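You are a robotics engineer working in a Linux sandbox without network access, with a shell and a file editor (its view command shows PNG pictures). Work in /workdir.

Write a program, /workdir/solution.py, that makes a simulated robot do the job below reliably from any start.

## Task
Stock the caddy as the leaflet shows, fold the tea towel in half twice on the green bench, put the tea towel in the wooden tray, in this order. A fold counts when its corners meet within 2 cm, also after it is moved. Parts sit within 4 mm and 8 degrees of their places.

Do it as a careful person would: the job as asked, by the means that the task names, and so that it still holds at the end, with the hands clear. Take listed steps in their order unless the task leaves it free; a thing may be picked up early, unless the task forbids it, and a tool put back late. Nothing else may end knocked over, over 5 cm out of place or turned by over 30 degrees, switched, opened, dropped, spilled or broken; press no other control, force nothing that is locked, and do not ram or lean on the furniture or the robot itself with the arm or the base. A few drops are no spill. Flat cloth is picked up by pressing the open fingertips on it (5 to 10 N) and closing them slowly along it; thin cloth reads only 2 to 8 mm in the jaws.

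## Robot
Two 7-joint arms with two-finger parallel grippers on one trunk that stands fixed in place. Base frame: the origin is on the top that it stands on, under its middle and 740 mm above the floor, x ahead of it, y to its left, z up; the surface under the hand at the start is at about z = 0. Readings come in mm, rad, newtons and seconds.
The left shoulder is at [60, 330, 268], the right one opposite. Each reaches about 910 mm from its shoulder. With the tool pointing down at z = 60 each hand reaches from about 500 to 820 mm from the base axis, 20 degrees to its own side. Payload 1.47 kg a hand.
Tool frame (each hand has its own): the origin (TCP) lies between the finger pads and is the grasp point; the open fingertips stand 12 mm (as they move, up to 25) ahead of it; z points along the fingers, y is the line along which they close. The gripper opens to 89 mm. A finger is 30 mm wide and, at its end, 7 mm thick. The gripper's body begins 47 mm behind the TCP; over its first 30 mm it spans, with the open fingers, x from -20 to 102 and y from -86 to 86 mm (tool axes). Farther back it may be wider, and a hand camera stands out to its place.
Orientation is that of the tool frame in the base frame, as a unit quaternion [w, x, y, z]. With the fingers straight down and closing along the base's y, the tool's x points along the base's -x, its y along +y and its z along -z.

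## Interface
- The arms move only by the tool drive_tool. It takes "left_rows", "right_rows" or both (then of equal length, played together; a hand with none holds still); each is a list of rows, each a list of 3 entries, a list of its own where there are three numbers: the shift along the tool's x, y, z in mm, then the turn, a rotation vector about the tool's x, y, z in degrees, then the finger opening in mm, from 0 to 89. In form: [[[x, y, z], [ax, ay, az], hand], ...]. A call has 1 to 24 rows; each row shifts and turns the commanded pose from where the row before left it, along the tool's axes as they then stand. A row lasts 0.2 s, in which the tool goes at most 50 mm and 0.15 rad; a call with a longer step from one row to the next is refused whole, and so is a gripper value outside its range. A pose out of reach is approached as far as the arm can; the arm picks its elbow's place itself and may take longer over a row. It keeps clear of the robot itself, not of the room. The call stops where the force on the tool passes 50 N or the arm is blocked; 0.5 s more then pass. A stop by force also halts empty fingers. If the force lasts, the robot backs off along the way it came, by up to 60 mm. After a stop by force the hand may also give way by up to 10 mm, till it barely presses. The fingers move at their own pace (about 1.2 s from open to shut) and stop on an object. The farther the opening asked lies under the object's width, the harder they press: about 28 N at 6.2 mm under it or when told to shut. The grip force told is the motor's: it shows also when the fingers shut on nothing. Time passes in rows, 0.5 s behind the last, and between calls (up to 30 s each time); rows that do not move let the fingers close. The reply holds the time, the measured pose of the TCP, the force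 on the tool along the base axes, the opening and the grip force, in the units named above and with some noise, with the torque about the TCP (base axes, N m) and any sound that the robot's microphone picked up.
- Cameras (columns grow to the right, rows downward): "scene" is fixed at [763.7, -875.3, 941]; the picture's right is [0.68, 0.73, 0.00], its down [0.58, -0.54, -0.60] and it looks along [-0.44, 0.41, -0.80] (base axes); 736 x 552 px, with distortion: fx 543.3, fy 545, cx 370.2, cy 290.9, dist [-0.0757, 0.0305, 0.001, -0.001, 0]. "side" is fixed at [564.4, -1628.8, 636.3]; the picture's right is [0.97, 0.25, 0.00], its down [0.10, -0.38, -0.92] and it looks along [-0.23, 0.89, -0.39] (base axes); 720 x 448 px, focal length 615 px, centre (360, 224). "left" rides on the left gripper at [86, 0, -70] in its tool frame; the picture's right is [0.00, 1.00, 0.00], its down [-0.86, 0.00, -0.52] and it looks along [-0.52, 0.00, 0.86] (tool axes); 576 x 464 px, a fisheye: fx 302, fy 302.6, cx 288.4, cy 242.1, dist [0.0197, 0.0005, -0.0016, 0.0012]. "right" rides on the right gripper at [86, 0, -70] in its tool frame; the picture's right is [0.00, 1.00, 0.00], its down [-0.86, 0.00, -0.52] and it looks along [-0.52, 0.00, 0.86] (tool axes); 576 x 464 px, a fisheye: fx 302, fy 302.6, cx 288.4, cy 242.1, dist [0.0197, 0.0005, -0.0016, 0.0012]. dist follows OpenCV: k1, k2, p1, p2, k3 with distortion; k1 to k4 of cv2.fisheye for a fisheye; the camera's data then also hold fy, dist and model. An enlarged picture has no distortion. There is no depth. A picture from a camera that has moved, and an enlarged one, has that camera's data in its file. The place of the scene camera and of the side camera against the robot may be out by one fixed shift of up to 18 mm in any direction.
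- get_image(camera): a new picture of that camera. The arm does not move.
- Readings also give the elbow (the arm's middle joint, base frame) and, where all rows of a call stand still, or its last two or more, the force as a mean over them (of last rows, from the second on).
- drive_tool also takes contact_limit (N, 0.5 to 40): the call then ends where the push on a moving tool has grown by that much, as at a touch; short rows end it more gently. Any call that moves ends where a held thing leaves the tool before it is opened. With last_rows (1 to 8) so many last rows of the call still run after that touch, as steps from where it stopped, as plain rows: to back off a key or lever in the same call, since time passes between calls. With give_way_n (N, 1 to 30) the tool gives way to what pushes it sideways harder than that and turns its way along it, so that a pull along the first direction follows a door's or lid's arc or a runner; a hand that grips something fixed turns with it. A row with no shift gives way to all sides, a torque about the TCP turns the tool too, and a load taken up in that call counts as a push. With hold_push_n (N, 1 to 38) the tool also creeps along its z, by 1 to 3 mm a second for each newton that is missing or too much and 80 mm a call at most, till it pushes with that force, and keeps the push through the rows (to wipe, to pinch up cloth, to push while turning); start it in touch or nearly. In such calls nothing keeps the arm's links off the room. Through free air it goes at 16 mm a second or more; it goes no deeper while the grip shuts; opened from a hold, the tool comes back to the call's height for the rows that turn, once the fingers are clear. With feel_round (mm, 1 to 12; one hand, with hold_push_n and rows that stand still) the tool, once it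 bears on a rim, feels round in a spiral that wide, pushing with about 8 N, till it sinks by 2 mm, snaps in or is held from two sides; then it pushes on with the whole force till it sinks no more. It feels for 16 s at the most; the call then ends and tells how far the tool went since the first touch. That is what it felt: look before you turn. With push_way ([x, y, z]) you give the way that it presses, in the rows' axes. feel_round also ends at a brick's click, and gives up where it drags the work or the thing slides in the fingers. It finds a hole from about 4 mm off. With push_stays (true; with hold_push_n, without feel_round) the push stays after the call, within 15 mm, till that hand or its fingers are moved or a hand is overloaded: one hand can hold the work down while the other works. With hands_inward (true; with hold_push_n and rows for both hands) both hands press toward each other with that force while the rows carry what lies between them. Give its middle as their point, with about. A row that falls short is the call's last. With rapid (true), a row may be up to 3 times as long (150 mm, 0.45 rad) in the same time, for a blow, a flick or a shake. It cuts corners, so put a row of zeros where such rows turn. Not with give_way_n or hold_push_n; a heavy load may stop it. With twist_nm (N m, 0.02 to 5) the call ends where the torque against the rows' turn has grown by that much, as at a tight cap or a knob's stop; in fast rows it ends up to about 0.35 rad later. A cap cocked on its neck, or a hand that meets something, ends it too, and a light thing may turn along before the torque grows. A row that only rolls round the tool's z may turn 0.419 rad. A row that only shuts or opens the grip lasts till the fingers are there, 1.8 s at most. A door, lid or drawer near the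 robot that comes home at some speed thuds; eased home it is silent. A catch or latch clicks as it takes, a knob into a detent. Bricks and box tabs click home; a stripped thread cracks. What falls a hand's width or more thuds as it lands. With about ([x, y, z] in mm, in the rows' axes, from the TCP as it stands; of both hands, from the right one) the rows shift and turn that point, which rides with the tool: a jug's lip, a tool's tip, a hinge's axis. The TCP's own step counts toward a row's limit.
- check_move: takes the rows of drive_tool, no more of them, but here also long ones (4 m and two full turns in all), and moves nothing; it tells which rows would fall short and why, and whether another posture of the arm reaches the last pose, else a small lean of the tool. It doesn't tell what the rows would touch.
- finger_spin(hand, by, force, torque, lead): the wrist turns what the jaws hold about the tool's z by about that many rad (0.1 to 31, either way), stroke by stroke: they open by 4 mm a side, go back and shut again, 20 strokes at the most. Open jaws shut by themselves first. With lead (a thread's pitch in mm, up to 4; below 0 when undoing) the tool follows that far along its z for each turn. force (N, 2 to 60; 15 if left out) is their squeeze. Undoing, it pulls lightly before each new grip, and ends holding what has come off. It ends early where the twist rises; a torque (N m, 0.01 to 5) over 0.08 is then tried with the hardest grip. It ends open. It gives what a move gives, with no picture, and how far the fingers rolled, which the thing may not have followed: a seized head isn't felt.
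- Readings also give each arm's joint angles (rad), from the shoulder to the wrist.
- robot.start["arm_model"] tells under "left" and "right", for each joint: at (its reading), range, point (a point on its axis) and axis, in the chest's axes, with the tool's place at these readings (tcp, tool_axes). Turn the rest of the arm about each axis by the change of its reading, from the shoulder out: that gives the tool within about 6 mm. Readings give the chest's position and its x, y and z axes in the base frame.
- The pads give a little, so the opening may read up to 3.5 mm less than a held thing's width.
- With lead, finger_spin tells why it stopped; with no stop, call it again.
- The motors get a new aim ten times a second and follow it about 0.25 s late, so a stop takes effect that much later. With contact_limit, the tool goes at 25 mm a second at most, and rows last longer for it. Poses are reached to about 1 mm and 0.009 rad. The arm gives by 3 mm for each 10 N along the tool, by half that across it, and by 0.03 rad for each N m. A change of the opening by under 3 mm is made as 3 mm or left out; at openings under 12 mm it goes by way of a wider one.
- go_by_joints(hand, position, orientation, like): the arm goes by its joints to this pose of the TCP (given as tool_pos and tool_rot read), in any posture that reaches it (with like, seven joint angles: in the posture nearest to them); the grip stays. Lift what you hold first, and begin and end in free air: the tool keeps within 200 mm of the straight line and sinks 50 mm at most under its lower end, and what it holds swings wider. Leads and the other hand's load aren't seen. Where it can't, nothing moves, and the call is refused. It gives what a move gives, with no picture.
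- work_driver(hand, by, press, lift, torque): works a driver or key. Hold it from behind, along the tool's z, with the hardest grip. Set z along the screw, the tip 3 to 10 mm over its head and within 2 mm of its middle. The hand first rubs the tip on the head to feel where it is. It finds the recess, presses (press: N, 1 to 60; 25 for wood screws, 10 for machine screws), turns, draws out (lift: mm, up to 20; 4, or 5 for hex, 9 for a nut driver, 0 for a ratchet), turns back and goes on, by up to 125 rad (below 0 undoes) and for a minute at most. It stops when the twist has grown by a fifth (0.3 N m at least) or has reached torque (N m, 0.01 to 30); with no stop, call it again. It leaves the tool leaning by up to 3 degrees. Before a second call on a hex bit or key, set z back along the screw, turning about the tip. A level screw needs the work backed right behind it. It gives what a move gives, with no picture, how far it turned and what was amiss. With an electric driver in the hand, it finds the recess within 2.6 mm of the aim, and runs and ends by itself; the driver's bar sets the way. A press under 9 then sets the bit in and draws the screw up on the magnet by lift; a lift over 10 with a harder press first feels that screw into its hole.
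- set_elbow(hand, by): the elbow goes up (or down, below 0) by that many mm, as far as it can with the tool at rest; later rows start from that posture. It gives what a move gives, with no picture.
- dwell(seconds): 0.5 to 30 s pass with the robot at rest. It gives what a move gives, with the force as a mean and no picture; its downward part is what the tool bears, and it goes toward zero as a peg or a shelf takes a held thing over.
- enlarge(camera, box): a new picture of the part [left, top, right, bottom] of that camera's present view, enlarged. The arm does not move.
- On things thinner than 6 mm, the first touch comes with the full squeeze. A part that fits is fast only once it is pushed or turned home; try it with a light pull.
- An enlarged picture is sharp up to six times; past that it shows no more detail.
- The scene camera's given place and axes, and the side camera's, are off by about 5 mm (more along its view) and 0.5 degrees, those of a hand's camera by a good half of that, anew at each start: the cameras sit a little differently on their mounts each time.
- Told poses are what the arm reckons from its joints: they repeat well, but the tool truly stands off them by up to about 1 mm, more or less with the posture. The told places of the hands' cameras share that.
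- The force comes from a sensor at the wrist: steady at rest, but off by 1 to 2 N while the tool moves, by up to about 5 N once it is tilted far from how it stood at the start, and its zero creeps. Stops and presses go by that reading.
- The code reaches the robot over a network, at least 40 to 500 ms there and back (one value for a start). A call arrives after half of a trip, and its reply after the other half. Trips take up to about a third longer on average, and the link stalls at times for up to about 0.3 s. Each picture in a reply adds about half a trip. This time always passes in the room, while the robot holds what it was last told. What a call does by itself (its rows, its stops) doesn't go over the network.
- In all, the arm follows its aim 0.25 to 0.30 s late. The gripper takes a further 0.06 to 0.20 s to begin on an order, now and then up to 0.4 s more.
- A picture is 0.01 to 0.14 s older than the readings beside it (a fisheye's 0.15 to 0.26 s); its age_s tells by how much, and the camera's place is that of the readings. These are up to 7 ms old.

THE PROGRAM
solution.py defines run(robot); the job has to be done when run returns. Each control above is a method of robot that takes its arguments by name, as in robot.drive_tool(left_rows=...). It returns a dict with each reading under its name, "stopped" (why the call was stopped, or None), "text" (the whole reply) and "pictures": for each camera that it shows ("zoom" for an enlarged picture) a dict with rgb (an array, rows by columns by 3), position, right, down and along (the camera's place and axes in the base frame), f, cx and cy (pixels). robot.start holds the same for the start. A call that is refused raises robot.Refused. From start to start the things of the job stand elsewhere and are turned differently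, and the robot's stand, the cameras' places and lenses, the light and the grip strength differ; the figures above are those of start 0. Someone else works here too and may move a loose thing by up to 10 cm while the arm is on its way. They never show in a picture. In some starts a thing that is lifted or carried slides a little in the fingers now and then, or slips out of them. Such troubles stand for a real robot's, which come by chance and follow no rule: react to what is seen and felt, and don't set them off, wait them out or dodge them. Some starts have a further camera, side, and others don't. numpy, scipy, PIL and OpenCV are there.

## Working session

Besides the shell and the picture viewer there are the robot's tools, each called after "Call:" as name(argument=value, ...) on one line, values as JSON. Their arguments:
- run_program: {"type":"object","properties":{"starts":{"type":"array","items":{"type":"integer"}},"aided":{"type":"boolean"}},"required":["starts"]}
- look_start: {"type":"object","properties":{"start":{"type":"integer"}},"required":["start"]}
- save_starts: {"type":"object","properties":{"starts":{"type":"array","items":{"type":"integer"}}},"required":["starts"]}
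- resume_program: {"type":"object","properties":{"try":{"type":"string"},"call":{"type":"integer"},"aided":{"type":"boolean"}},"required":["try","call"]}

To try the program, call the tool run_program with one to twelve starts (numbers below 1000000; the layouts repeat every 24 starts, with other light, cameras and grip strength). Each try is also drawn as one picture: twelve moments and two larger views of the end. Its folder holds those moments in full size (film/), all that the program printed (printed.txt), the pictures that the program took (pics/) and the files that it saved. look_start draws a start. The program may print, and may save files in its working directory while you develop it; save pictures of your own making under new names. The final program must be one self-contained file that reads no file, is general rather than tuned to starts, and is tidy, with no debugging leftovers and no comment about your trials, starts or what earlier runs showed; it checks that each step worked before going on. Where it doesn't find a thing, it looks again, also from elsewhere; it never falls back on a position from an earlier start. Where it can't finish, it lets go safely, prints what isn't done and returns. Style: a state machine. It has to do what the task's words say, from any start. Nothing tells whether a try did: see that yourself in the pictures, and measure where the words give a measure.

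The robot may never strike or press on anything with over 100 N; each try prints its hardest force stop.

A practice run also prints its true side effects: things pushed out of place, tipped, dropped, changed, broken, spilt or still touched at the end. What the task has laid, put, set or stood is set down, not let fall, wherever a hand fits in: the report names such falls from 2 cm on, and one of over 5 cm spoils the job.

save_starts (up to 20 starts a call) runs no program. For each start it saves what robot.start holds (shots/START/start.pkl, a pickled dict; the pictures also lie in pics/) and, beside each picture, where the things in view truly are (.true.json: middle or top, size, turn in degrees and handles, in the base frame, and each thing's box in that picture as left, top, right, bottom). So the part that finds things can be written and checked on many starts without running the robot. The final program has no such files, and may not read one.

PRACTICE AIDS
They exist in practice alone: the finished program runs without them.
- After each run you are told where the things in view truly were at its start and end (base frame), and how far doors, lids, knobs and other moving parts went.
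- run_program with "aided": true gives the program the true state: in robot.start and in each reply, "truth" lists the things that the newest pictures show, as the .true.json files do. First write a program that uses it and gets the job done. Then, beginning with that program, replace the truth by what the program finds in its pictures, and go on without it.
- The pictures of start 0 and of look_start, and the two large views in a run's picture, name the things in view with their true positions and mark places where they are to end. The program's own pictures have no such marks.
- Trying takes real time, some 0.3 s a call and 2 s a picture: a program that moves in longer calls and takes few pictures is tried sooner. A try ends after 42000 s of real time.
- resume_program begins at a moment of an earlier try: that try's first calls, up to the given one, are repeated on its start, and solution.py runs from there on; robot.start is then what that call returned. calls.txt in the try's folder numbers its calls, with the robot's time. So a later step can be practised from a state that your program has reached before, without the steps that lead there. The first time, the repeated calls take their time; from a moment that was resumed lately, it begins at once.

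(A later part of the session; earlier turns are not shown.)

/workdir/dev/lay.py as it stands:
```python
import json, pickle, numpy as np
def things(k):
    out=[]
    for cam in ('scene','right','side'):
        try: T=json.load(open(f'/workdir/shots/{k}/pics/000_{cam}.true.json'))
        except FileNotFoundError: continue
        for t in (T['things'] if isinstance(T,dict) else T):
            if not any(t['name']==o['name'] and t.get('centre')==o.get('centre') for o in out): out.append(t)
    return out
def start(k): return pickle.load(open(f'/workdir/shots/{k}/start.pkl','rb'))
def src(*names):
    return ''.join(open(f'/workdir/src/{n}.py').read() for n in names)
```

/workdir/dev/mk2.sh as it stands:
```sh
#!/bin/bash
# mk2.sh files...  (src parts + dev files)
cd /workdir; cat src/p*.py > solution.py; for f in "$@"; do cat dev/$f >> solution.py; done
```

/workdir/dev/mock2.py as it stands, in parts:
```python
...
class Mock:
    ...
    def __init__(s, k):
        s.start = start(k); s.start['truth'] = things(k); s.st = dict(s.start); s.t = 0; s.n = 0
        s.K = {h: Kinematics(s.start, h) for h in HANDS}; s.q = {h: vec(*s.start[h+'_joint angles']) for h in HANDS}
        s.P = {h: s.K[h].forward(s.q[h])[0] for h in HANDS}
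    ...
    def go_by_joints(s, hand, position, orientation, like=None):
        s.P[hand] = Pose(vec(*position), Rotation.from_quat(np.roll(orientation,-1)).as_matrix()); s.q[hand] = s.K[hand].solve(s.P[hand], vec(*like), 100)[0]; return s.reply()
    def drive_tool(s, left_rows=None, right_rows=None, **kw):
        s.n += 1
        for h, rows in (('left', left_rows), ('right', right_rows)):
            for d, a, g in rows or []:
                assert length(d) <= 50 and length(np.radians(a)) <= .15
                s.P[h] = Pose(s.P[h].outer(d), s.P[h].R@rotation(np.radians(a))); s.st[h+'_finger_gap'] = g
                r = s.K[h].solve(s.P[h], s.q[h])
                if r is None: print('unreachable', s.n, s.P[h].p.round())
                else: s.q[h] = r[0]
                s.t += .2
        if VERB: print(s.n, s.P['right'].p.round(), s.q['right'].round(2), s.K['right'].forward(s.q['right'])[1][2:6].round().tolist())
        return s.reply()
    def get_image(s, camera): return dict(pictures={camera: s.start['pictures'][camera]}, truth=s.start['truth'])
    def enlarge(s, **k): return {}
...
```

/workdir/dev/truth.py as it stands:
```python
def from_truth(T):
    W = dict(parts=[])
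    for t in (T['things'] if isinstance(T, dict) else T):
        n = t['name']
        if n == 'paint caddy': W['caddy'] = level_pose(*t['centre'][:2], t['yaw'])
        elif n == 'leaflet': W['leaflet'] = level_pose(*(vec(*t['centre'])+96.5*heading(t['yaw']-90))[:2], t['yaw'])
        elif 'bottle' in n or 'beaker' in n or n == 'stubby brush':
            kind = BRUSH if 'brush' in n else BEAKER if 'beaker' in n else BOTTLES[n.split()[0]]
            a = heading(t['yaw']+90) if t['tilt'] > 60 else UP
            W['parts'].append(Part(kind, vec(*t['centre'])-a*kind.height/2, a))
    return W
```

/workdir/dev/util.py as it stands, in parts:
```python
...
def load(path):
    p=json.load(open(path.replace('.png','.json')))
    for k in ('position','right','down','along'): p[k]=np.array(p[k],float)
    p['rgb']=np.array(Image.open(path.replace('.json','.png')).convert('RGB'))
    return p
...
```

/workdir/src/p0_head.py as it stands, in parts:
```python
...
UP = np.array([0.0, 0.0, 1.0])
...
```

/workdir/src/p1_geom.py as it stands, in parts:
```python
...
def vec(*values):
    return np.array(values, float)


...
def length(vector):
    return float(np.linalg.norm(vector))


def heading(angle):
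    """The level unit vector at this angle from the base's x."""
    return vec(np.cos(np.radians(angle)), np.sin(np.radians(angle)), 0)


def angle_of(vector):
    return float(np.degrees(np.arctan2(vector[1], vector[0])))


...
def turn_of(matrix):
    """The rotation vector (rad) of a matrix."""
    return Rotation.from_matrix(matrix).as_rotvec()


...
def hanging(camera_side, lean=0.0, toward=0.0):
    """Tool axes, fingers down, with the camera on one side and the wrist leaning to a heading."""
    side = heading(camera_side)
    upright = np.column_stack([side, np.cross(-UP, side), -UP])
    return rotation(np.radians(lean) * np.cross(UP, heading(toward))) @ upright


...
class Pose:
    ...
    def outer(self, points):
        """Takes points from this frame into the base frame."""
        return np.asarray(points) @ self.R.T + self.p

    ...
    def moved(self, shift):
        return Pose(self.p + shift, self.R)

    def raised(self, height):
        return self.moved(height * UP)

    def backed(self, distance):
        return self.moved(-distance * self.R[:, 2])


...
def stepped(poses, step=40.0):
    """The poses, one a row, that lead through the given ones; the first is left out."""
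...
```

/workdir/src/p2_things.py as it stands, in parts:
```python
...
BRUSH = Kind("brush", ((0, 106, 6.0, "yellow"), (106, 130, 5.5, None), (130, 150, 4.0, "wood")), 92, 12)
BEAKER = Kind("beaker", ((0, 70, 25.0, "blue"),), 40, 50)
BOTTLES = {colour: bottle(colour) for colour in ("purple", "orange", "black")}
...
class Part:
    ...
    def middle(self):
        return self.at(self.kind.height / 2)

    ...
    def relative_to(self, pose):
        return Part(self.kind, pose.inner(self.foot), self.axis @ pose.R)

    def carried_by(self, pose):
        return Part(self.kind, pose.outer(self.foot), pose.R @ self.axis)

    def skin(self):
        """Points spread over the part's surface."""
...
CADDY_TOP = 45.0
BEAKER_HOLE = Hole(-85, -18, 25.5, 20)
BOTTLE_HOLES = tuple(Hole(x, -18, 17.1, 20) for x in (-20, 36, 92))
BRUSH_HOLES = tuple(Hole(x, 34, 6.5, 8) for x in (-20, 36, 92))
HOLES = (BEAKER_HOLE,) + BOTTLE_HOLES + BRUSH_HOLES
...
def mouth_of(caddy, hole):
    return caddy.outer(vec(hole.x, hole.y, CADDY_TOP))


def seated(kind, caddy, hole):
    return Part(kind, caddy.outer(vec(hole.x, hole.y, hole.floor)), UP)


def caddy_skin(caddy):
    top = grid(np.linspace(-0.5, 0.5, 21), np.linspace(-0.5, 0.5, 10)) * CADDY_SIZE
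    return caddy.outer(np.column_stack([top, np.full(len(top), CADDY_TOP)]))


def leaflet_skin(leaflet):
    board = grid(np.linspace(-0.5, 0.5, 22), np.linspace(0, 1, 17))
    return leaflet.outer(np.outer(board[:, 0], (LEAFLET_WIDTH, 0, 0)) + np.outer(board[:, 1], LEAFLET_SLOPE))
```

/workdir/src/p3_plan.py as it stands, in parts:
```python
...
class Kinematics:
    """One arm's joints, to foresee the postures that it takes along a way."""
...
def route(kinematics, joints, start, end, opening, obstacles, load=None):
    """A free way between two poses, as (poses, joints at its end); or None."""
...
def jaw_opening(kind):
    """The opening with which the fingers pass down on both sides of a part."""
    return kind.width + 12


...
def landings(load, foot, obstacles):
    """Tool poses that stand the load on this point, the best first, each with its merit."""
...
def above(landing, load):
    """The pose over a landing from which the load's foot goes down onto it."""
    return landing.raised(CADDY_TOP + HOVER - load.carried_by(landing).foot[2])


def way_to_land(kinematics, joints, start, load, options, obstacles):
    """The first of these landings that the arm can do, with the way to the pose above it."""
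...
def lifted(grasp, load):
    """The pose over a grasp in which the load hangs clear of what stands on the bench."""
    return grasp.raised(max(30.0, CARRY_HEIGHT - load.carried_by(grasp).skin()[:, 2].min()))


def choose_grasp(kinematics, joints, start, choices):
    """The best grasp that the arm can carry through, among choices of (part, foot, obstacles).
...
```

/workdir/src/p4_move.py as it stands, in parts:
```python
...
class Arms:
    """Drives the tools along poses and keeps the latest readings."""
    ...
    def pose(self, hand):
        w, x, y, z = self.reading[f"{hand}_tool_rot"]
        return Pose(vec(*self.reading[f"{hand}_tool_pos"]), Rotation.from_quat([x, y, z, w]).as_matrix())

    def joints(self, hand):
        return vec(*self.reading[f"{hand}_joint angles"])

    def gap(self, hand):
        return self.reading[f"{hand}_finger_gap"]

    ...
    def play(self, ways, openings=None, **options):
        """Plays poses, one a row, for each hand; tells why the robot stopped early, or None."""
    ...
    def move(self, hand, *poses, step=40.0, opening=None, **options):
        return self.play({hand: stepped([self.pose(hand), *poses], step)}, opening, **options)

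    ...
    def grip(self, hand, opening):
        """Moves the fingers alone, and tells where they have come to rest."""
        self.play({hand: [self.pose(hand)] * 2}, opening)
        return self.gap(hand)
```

```bash
cd /workdir; cat > dev/cad2.py <<'E'

def log(*a):
    with open('log.txt', 'a') as f: print(*a, file=f)
def proj(pic, P):
    c = (np.atleast_2d(P) - pic['position']) @ np.array([pic['right'], pic['down'], pic['along']]).T
    r = np.hypot(c[:, 0], c[:, 1]); t = np.arctan2(r, c[:, 2]); k = pic['dist']
    s = t*(1+k[0]*t**2+k[1]*t**4+k[2]*t**6+k[3]*t**8)/np.maximum(r, 1e-9)
    return np.c_[pic['f']*c[:, 0]*s+pic['cx'], pic['fy']*c[:, 1]*s+pic['cy']]
def run(robot):
    import pickle
    A = Arms(robot); K = Kinematics(robot.start, 'right'); H = 'right'; rng = np.random.default_rng(int(abs(robot.start['left_tool_pos'][2])*10))
    W = from_truth(robot.start['truth']); caddy = W['caddy']; parts = W['parts']; leaflet = W['leaflet']
    placed = []; free = list(BRUSH_HOLES)[::-1]; shots = []
    def st(tag, goal=None):
        r = A.reading; e = '' if goal is None else 'err %s %.2fdeg' % ((A.pose(H).p-goal.p).round(1).tolist(), np.degrees(length(turn_of(goal.R.T@A.pose(H).R))))
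        log(tag, r['clock'], (r['stopped'] or '')[:75], r['right_tool_pos'], e, 'F', r['right_wrist_force'], 'gap', r['right_finger_gap'], r['right_finger_force'], 'q', np.round(r['right_joint angles'], 2).tolist())
        if 'sound' in r['text'] or 'left the' in r['text'] or 'hear' in r['text']: log('## TEXT', r['text'])
    def look(tag, *sets, **info):
        r = robot.get_image(camera=H); pic = r['pictures'][H]; T = r['truth']['things'] if isinstance(r['truth'], dict) else r['truth']
        rec = dict(tag=tag, truth=T, reading={k: v for k, v in A.reading.items() if k not in ('truth', 'pictures')}, pics=[pic], **info)
        for P in sets:
            uv = proj(pic, P); lo, hi = uv.min(0), uv.max(0); c = (lo+hi)/2; h = min(230, max(48, (hi-lo).max()/2+10))
            c = np.clip(c, h, (576-h, 464-h)); z = robot.enlarge(camera=H, box=[int(c[0]-h), int(c[1]-h), int(c[0]+h), int(c[1]+h)])
            rec['pics'] += list(z.get('pictures', {}).values())
        rec['pics'] = [{k: v for k, v in p.items() if k != 'rgb'} for p in rec['pics']]
        shots.append(rec); pickle.dump(shots, open('shots.pkl', 'wb'))
        return from_truth(T)
    def allobs(skip=None): return np.vstack([caddy_skin(caddy), leaflet_skin(leaflet)]+[p.skin() for p in parts+placed if p is not skip])
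    def go(poses, tag, **kw):
        A.play({H: poses+poses[-1:]}, **kw); st(tag, poses[-1])
        if A.reading['stopped'] and 'blocked' in A.reading['stopped']: raise RuntimeError(A.reading['stopped'])
    def travel(goal, tag='travel', **kw):
        r = route(K, A.joints(H), A.pose(H), goal, A.opening[H], allobs()); assert r, 'no route'
        go(r[0], tag, **kw)
    def update(V):
        nonlocal caddy; changed = False
        if 'caddy' in V and length(V['caddy'].p-caddy.p) > 1.5: log('## CADDY MOVED', V['caddy'].p); caddy = V['caddy']; changed = True
        for n in V['parts']:
            if any(length(n.middle-p.middle) < 4 for p in parts+placed): continue
            cands = [i for i, p in enumerate(parts) if p.kind is n.kind and not any(length(m.middle-p.middle) < 4 for m in V['parts'])]
            log('## MOVED', n.kind.name, n.middle.round(), n.lean, [parts[i].middle.round() for i in cands])
            if cands: parts[cands[0]] = n; changed = True
        return changed
    home = Pose(vec(370, -690, 340), hanging(0, 8, 0))
    travel(Pose(vec(210, -690, 320), hanging(180))); look('view', caddy_skin(caddy))
    travel(Pose(vec(290, -760, 300), hanging(-90))); look('view', caddy_skin(caddy))
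    travel(Pose(vec(320, -680, 290), hanging(0, 22, 0))); look('view', caddy_skin(caddy), leaflet_skin(leaflet))
    travel(home)
    A.reading = robot.go_by_joints(hand=H, position=home.p.tolist(), orientation=np.roll(Rotation.from_matrix(home.R).as_quat(), 1).tolist(), like=[0.4, 0.7, -1.5, 1.6, 0.6, 1.6, -1.38]); st('joints', home)
    todo = [BRUSH]*3+[BEAKER]+list(BOTTLES.values()); tries = 0
    while todo and tries < 11:
        tries += 1; kind = todo[0]
        travel(home, openings=89); update(look('home'))
        hole = free[0] if kind is BRUSH else BEAKER_HOLE if kind is BEAKER else BOTTLE_HOLES[list(BOTTLES.values()).index(kind)]
        r = choose_grasp(K, A.joints(H), A.pose(H), [(p, seated(kind, caddy, hole).foot, allobs(p)) for p in parts if p.kind is kind])
        if r is None: log('## NO PLAN', kind.name); todo.pop(0); continue
        (part, foot, obs), g, way = r; load = part.relative_to(g); log('##', kind.name)
        info = dict(kind=kind.name, foot=part.foot, axis=part.axis, lfoot=load.foot, laxis=load.axis, hole=HOLES.index(hole))
        go(way, 'pre', openings=jaw_opening(kind))
        if update(look('pre', part.skin(), **info)): continue
        A.move(H, g.raised(30), step=20); A.move(H, g, step=5, contact_limit=8); st('down', g)
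        A.grip(H, kind.width-7); st('## grip', g)
        if abs(A.gap(H)-kind.width) > 3: A.grip(H, jaw_opening(kind)); A.move(H, g.raised(70)); update(look('missed')); continue
        go(stepped([A.pose(H), lifted(g, load)], 15), 'lift'); look('held', load.carried_by(A.pose(H)).skin(), **info)
        put, way = way_to_land(K, A.joints(H), A.pose(H), load, landings(load, foot, obs), obs)
        go(way+stepped([way[-1], above(put, load)], 10), 'hover')
        m = mouth_of(caddy, hole); box = m+np.array([[1, 1, 0], [-1, 1, 0], [1, -1, 0], [-1, -1, 0], [0, 0, 0]])*(hole.radius+4)+np.outer([0, 0, 0, 0, 30], UP)
        V = look('hover', box, **info); want = load.carried_by(A.pose(H))
        log('   truly held', [(p.middle-want.middle).round(1).tolist() for p in V['parts'] if p.kind is kind and length(p.middle-want.middle) < 40])
        if abs(A.gap(H)-kind.width) > 3:
            log('## LOST'); A.move(H, A.pose(H).raised(60)); travel(home, openings=89); look('lost'); robot.get_image(camera='scene'); return
        d = heading(rng.uniform(0, 360)); ladder = [3.2] if rng.random() < .4 else [3.0, 2.3, 1.6, 0.9, 0]
        for off in ladder:
            h = above(put, load).moved(off*d); A.move(H, h.raised(-7)); A.move(H, h.raised(-HOVER-9), step=3, contact_limit=4)
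            deep = CADDY_TOP-load.carried_by(A.pose(H)).foot[2]; e = (A.pose(H).p-put.p)[:2]
            st('## try off %.1f (%.1f, %s) depth %.1f' % (off, length(e), (e@np.array([heading(angle_of(put.R@vec(1,0,-1)))[:2], heading(angle_of(put.R@vec(1,0,-1))+90)[:2]]).T).round(1), deep))
            if deep > 5: break
        if deep <= 5:
            A.play({H: [A.pose(H)]*3}, hold_push_n=9, feel_round=4, push_way=(A.pose(H).R.T@-UP).tolist()); st('## feel', put); log('## ', A.reading['text'][:300].replace('\n', ' '))
        A.move(H, A.pose(H).raised(-40), step=4, contact_limit=6); st('## seat %.1f' % load.carried_by(A.pose(H)).foot[2], put)
        A.grip(H, kind.width+8); here = A.pose(H); go(stepped([here, here.backed(40), here.backed(40).raised(90)], 20), 'away')
        parts = [p for p in parts if p is not part]; placed.append(seated(kind, caddy, hole)); todo.pop(0)
        if kind is BRUSH: free.remove(hole)
    travel(home, openings=89); look('home'); robot.get_image(camera='scene')
E
dev/mk2.sh truth.py cad2.py; cat > tmp/fix.py <<'E'
s=open('/workdir/dev/mock2.py').read()
s=s.replace("s.st[h+'_finger_gap'] = g","s.st[h+'_finger_gap'] = {5:12,18:25,43:50}.get(g,g)")
s=s.replace("s.st = dict(s.start);","s.start['text'] = ''; s.st = dict(s.start);")
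open('/workdir/dev/mock2.py','w').write(s)
E
python3 tmp/fix.py; python3 dev/mock2.py 9 2>&1 | tail -5; grep -v '^   ' tmp/log.txt | sed 's/F \[.*gap/gap/' | head -22 | cut -c1-170; grep -c . tmp/log.txt; grep -E 'NO PLAN' tmp/log.txt
```

```text
travel 1.2  [210.2, -689.9, 320.2] err [0.2, 0.1, 0.2] 0.09deg gap 88.9 0.1 q [-1.26, -0.3, 0.07, 2.08, 0.02, 1.36, 1.94]
travel 4.4  [290.0, -760.0, 300.0] err [0.0, 0.0, 0.0] 0.01deg gap 88.9 0.1 q [-1.12, 0.03, 0.04, 1.8, -0.0, 1.31, 0.49]
travel 7.6  [320.0, -680.0, 290.0] err [0.0, 0.0, 0.0] 0.00deg gap 88.9 0.1 q [-0.98, 0.07, 0.21, 1.77, -0.28, 1.58, -0.74]
travel 8.8  [370.0, -690.0, 340.0] err [0.0, 0.0, 0.0] 0.00deg gap 88.9 0.1 q [-1.0, 0.07, 0.2, 1.62, -0.11, 1.55, -0.79]
joints 8.8  [370.0, -690.0, 340.0] err [0.0, 0.0, 0.0] 0.00deg gap 88.9 0.1 q [0.42, 0.65, -1.7, 1.6, 0.51, 1.67, -1.28]
travel 10.0  [370.0, -690.0, 340.0] err [0.0, 0.0, 0.0] 0.01deg gap 89.0 0.1 q [0.42, 0.65, -1.7, 1.6, 0.51, 1.67, -1.28]
## brush
pre 12.2  [434.9, -530.4, 109.4] err [-0.0, 0.0, -0.0] 0.01deg gap 24.0 0.1 q [1.44, 1.16, -1.42, 2.73, 2.64, 0.5, -1.91]
down 13.8  [434.9, -530.4, 39.4] err [-0.0, 0.0, -0.0] 0.01deg gap 24.0 0.1 q [1.34, 1.3, -1.17, 2.67, 2.92, 0.58, -1.95]
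## grip 14.2  [434.9, -530.4, 39.4] err [-0.0, 0.0, -0.0] 0.01deg gap 12 0.1 q [1.34, 1.3, -1.17, 2.67, 2.92, 0.58, -1.95]
lift 15.0  [435.0, -530.4, 82.7] err [0.1, 0.0, 0.1] 0.01deg gap 12 0.1 q [1.4, 1.21, -1.32, 2.71, 2.76, 0.54, -1.93]
hover 19.6  [165.0, -605.0, 138.4] err [0.0, 0.1, -0.0] 0.01deg gap 12 0.1 q [1.07, -0.16, -2.2, 2.22, -0.16, 1.5, 0.02]
## try off 3.0 (3.0, [ 3.  -0.6]) depth 9.0 20.8  [166.0, -607.9, 117.4]  gap 12 0.1 q [1.09, -0.24, -2.21, 2.22, -0.2, 1.46, 0.07]
## seat -4.0 22.8  [166.0, -607.9, 77.4] err [1.0, -2.8, -12.0] 0.01deg gap 12 0.1 q [1.13, -0.35, -2.26, 2.25, -0.29, 1.36, 0.14]
away 25.0  [178.3, -629.2, 199.0] err [-0.0, 0.0, 0.1] 0.00deg gap 20.0 0.1 q [1.08, -0.16, -2.19, 2.03, -0.14, 1.69, 0.02]
travel 28.2  [370.0, -690.0, 340.0] err [0.0, 0.0, 0.0] 0.00deg gap 89.0 0.1 q [1.26, -0.17, -1.96, 1.62, -0.24, 1.57, -0.69]
## MOVED brush [ 438. -540.   22.] 90.0 []
## brush
pre 31.8  [419.2, -577.9, 107.2] err [0.0, -0.0, -0.1] 0.01deg gap 24.0 0.1 q [1.22, 0.3, -1.76, 2.64, 2.24, 0.41, -2.18]
## MOVED brush [ 438. -540.   22.] 90.0 []
down 33.6  [419.2, -577.9, 37.2] err [0.0, -0.0, -0.1] 0.01deg gap 24.0 0.1 q [0.67, 0.49, -1.2, 2.63, 2.47, 0.65, -2.31]
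## grip 34.0  [419.2, -577.9, 37.2] err [0.0, -0.0, -0.1] 0.01deg gap 12 0.1 q [0.67, 0.49, -1.2, 2.63, 2.47, 0.65, -2.31]
106
## NO PLAN brush
```

```bash
cd /workdir; python3 - <<'E'
p='/workdir/dev/cad2.py'; s=open(p).read()
a=s.index("    travel(home)\n"); b=s.index("    todo = [BRUSH]")
s=s[:a]+'''    like = vec(0.42, 0.65, -1.7, 1.6, 0.51, 1.67, -1.28)
    def gohome():
        travel(home, openings=89)
        if np.abs(A.joints(H)-like).max() > .25:
            A.reading = robot.go_by_joints(hand=H, position=home.p.tolist(), orientation=np.roll(Rotation.from_matrix(home.R).as_quat(), 1).tolist(), like=like.tolist()); st('joints', home)
'''+s[b:]
s=s.replace("travel(home, openings=89); update(look('home'))","gohome(); update(look('home'))")
s=s.replace("    travel(Pose(vec(210","    A.move('left', Pose(vec(540, 90, 270), hanging(180)))\n    travel(Pose(vec(210")
open(p,'w').write(s)
E
dev/mk2.sh truth.py cad2.py; for k in 9 6 19; do python3 dev/mock2.py $k 2>&1 | tail -5; grep -E 'NO PLAN|^down|^hover' tmp/log.txt | sed 's/err.*q/q/' | head -6; done
```

```text
down 13.4  [434.9, -530.4, 39.5] q [1.34, 1.3, -1.17, 2.67, 2.92, 0.58, -1.95]
hover 19.2  [165.0, -605.0, 138.4] q [1.07, -0.16, -2.2, 2.22, -0.16, 1.5, 0.02]
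down 31.6  [419.2, -577.9, 37.3] q [0.85, 0.78, -1.32, 2.67, 2.44, 0.84, -2.04]
hover 36.4  [163.4, -648.0, 135.1] q [0.34, 0.66, -1.38, 2.23, 0.05, 1.33, -0.94]
down 47.6  [412.2, -615.9, 40.2] q [0.82, 0.88, -1.29, 2.52, 2.08, 0.59, -1.77]
hover 53.0  [157.9, -709.1, 128.0] q [-0.13, 1.1, -1.22, 1.72, 0.21, 1.7, -1.02]
down 14.0  [388.5, -609.3, 37.3] q [0.83, 0.86, -1.32, 2.68, 2.51, 0.79, -1.92]
hover 19.4  [134.1, -546.9, 135.0] q [1.07, 0.91, -1.79, 2.67, 0.22, 1.25, -1.19]
down 30.8  [411.4, -574.3, 37.3] q [0.9, 0.71, -1.27, 2.65, 2.62, 0.6, -2.03]
hover 35.6  [112.9, -617.9, 135.0] q [1.2, -0.23, -2.64, 2.13, 0.01, 1.58, 0.17]
down 48.2  [431.6, -537.5, 36.2] q [1.22, 1.15, -1.23, 2.71, 2.83, 0.73, -1.64]
hover 53.6  [120.8, -662.0, 138.4] q [0.39, 0.56, -1.55, 2.34, 0.01, 1.18, -1.01]
down 13.6  [353.2, -623.8, 37.3] q [0.55, 0.53, -1.33, 2.71, 2.29, 0.83, -2.33]
hover 19.0  [179.1, -522.4, 135.1] q [1.12, 0.94, -1.73, 2.58, 0.29, 1.37, -1.13]
down 30.4  [386.2, -546.8, 37.3] q [0.97, 0.56, -1.4, 2.78, 2.54, 0.7, -2.25]
hover 35.8  [176.2, -578.3, 135.1] q [0.93, 0.54, -1.68, 2.49, -0.07, 1.25, -0.89]
down 47.2  [370.2, -585.8, 37.3] q [0.82, 0.66, -1.4, 2.77, 2.41, 0.86, -2.19]
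hover 52.6  [173.3, -634.3, 135.0] q [0.63, 0.86, -1.55, 2.37, 0.19, 1.21, -1.22]
```

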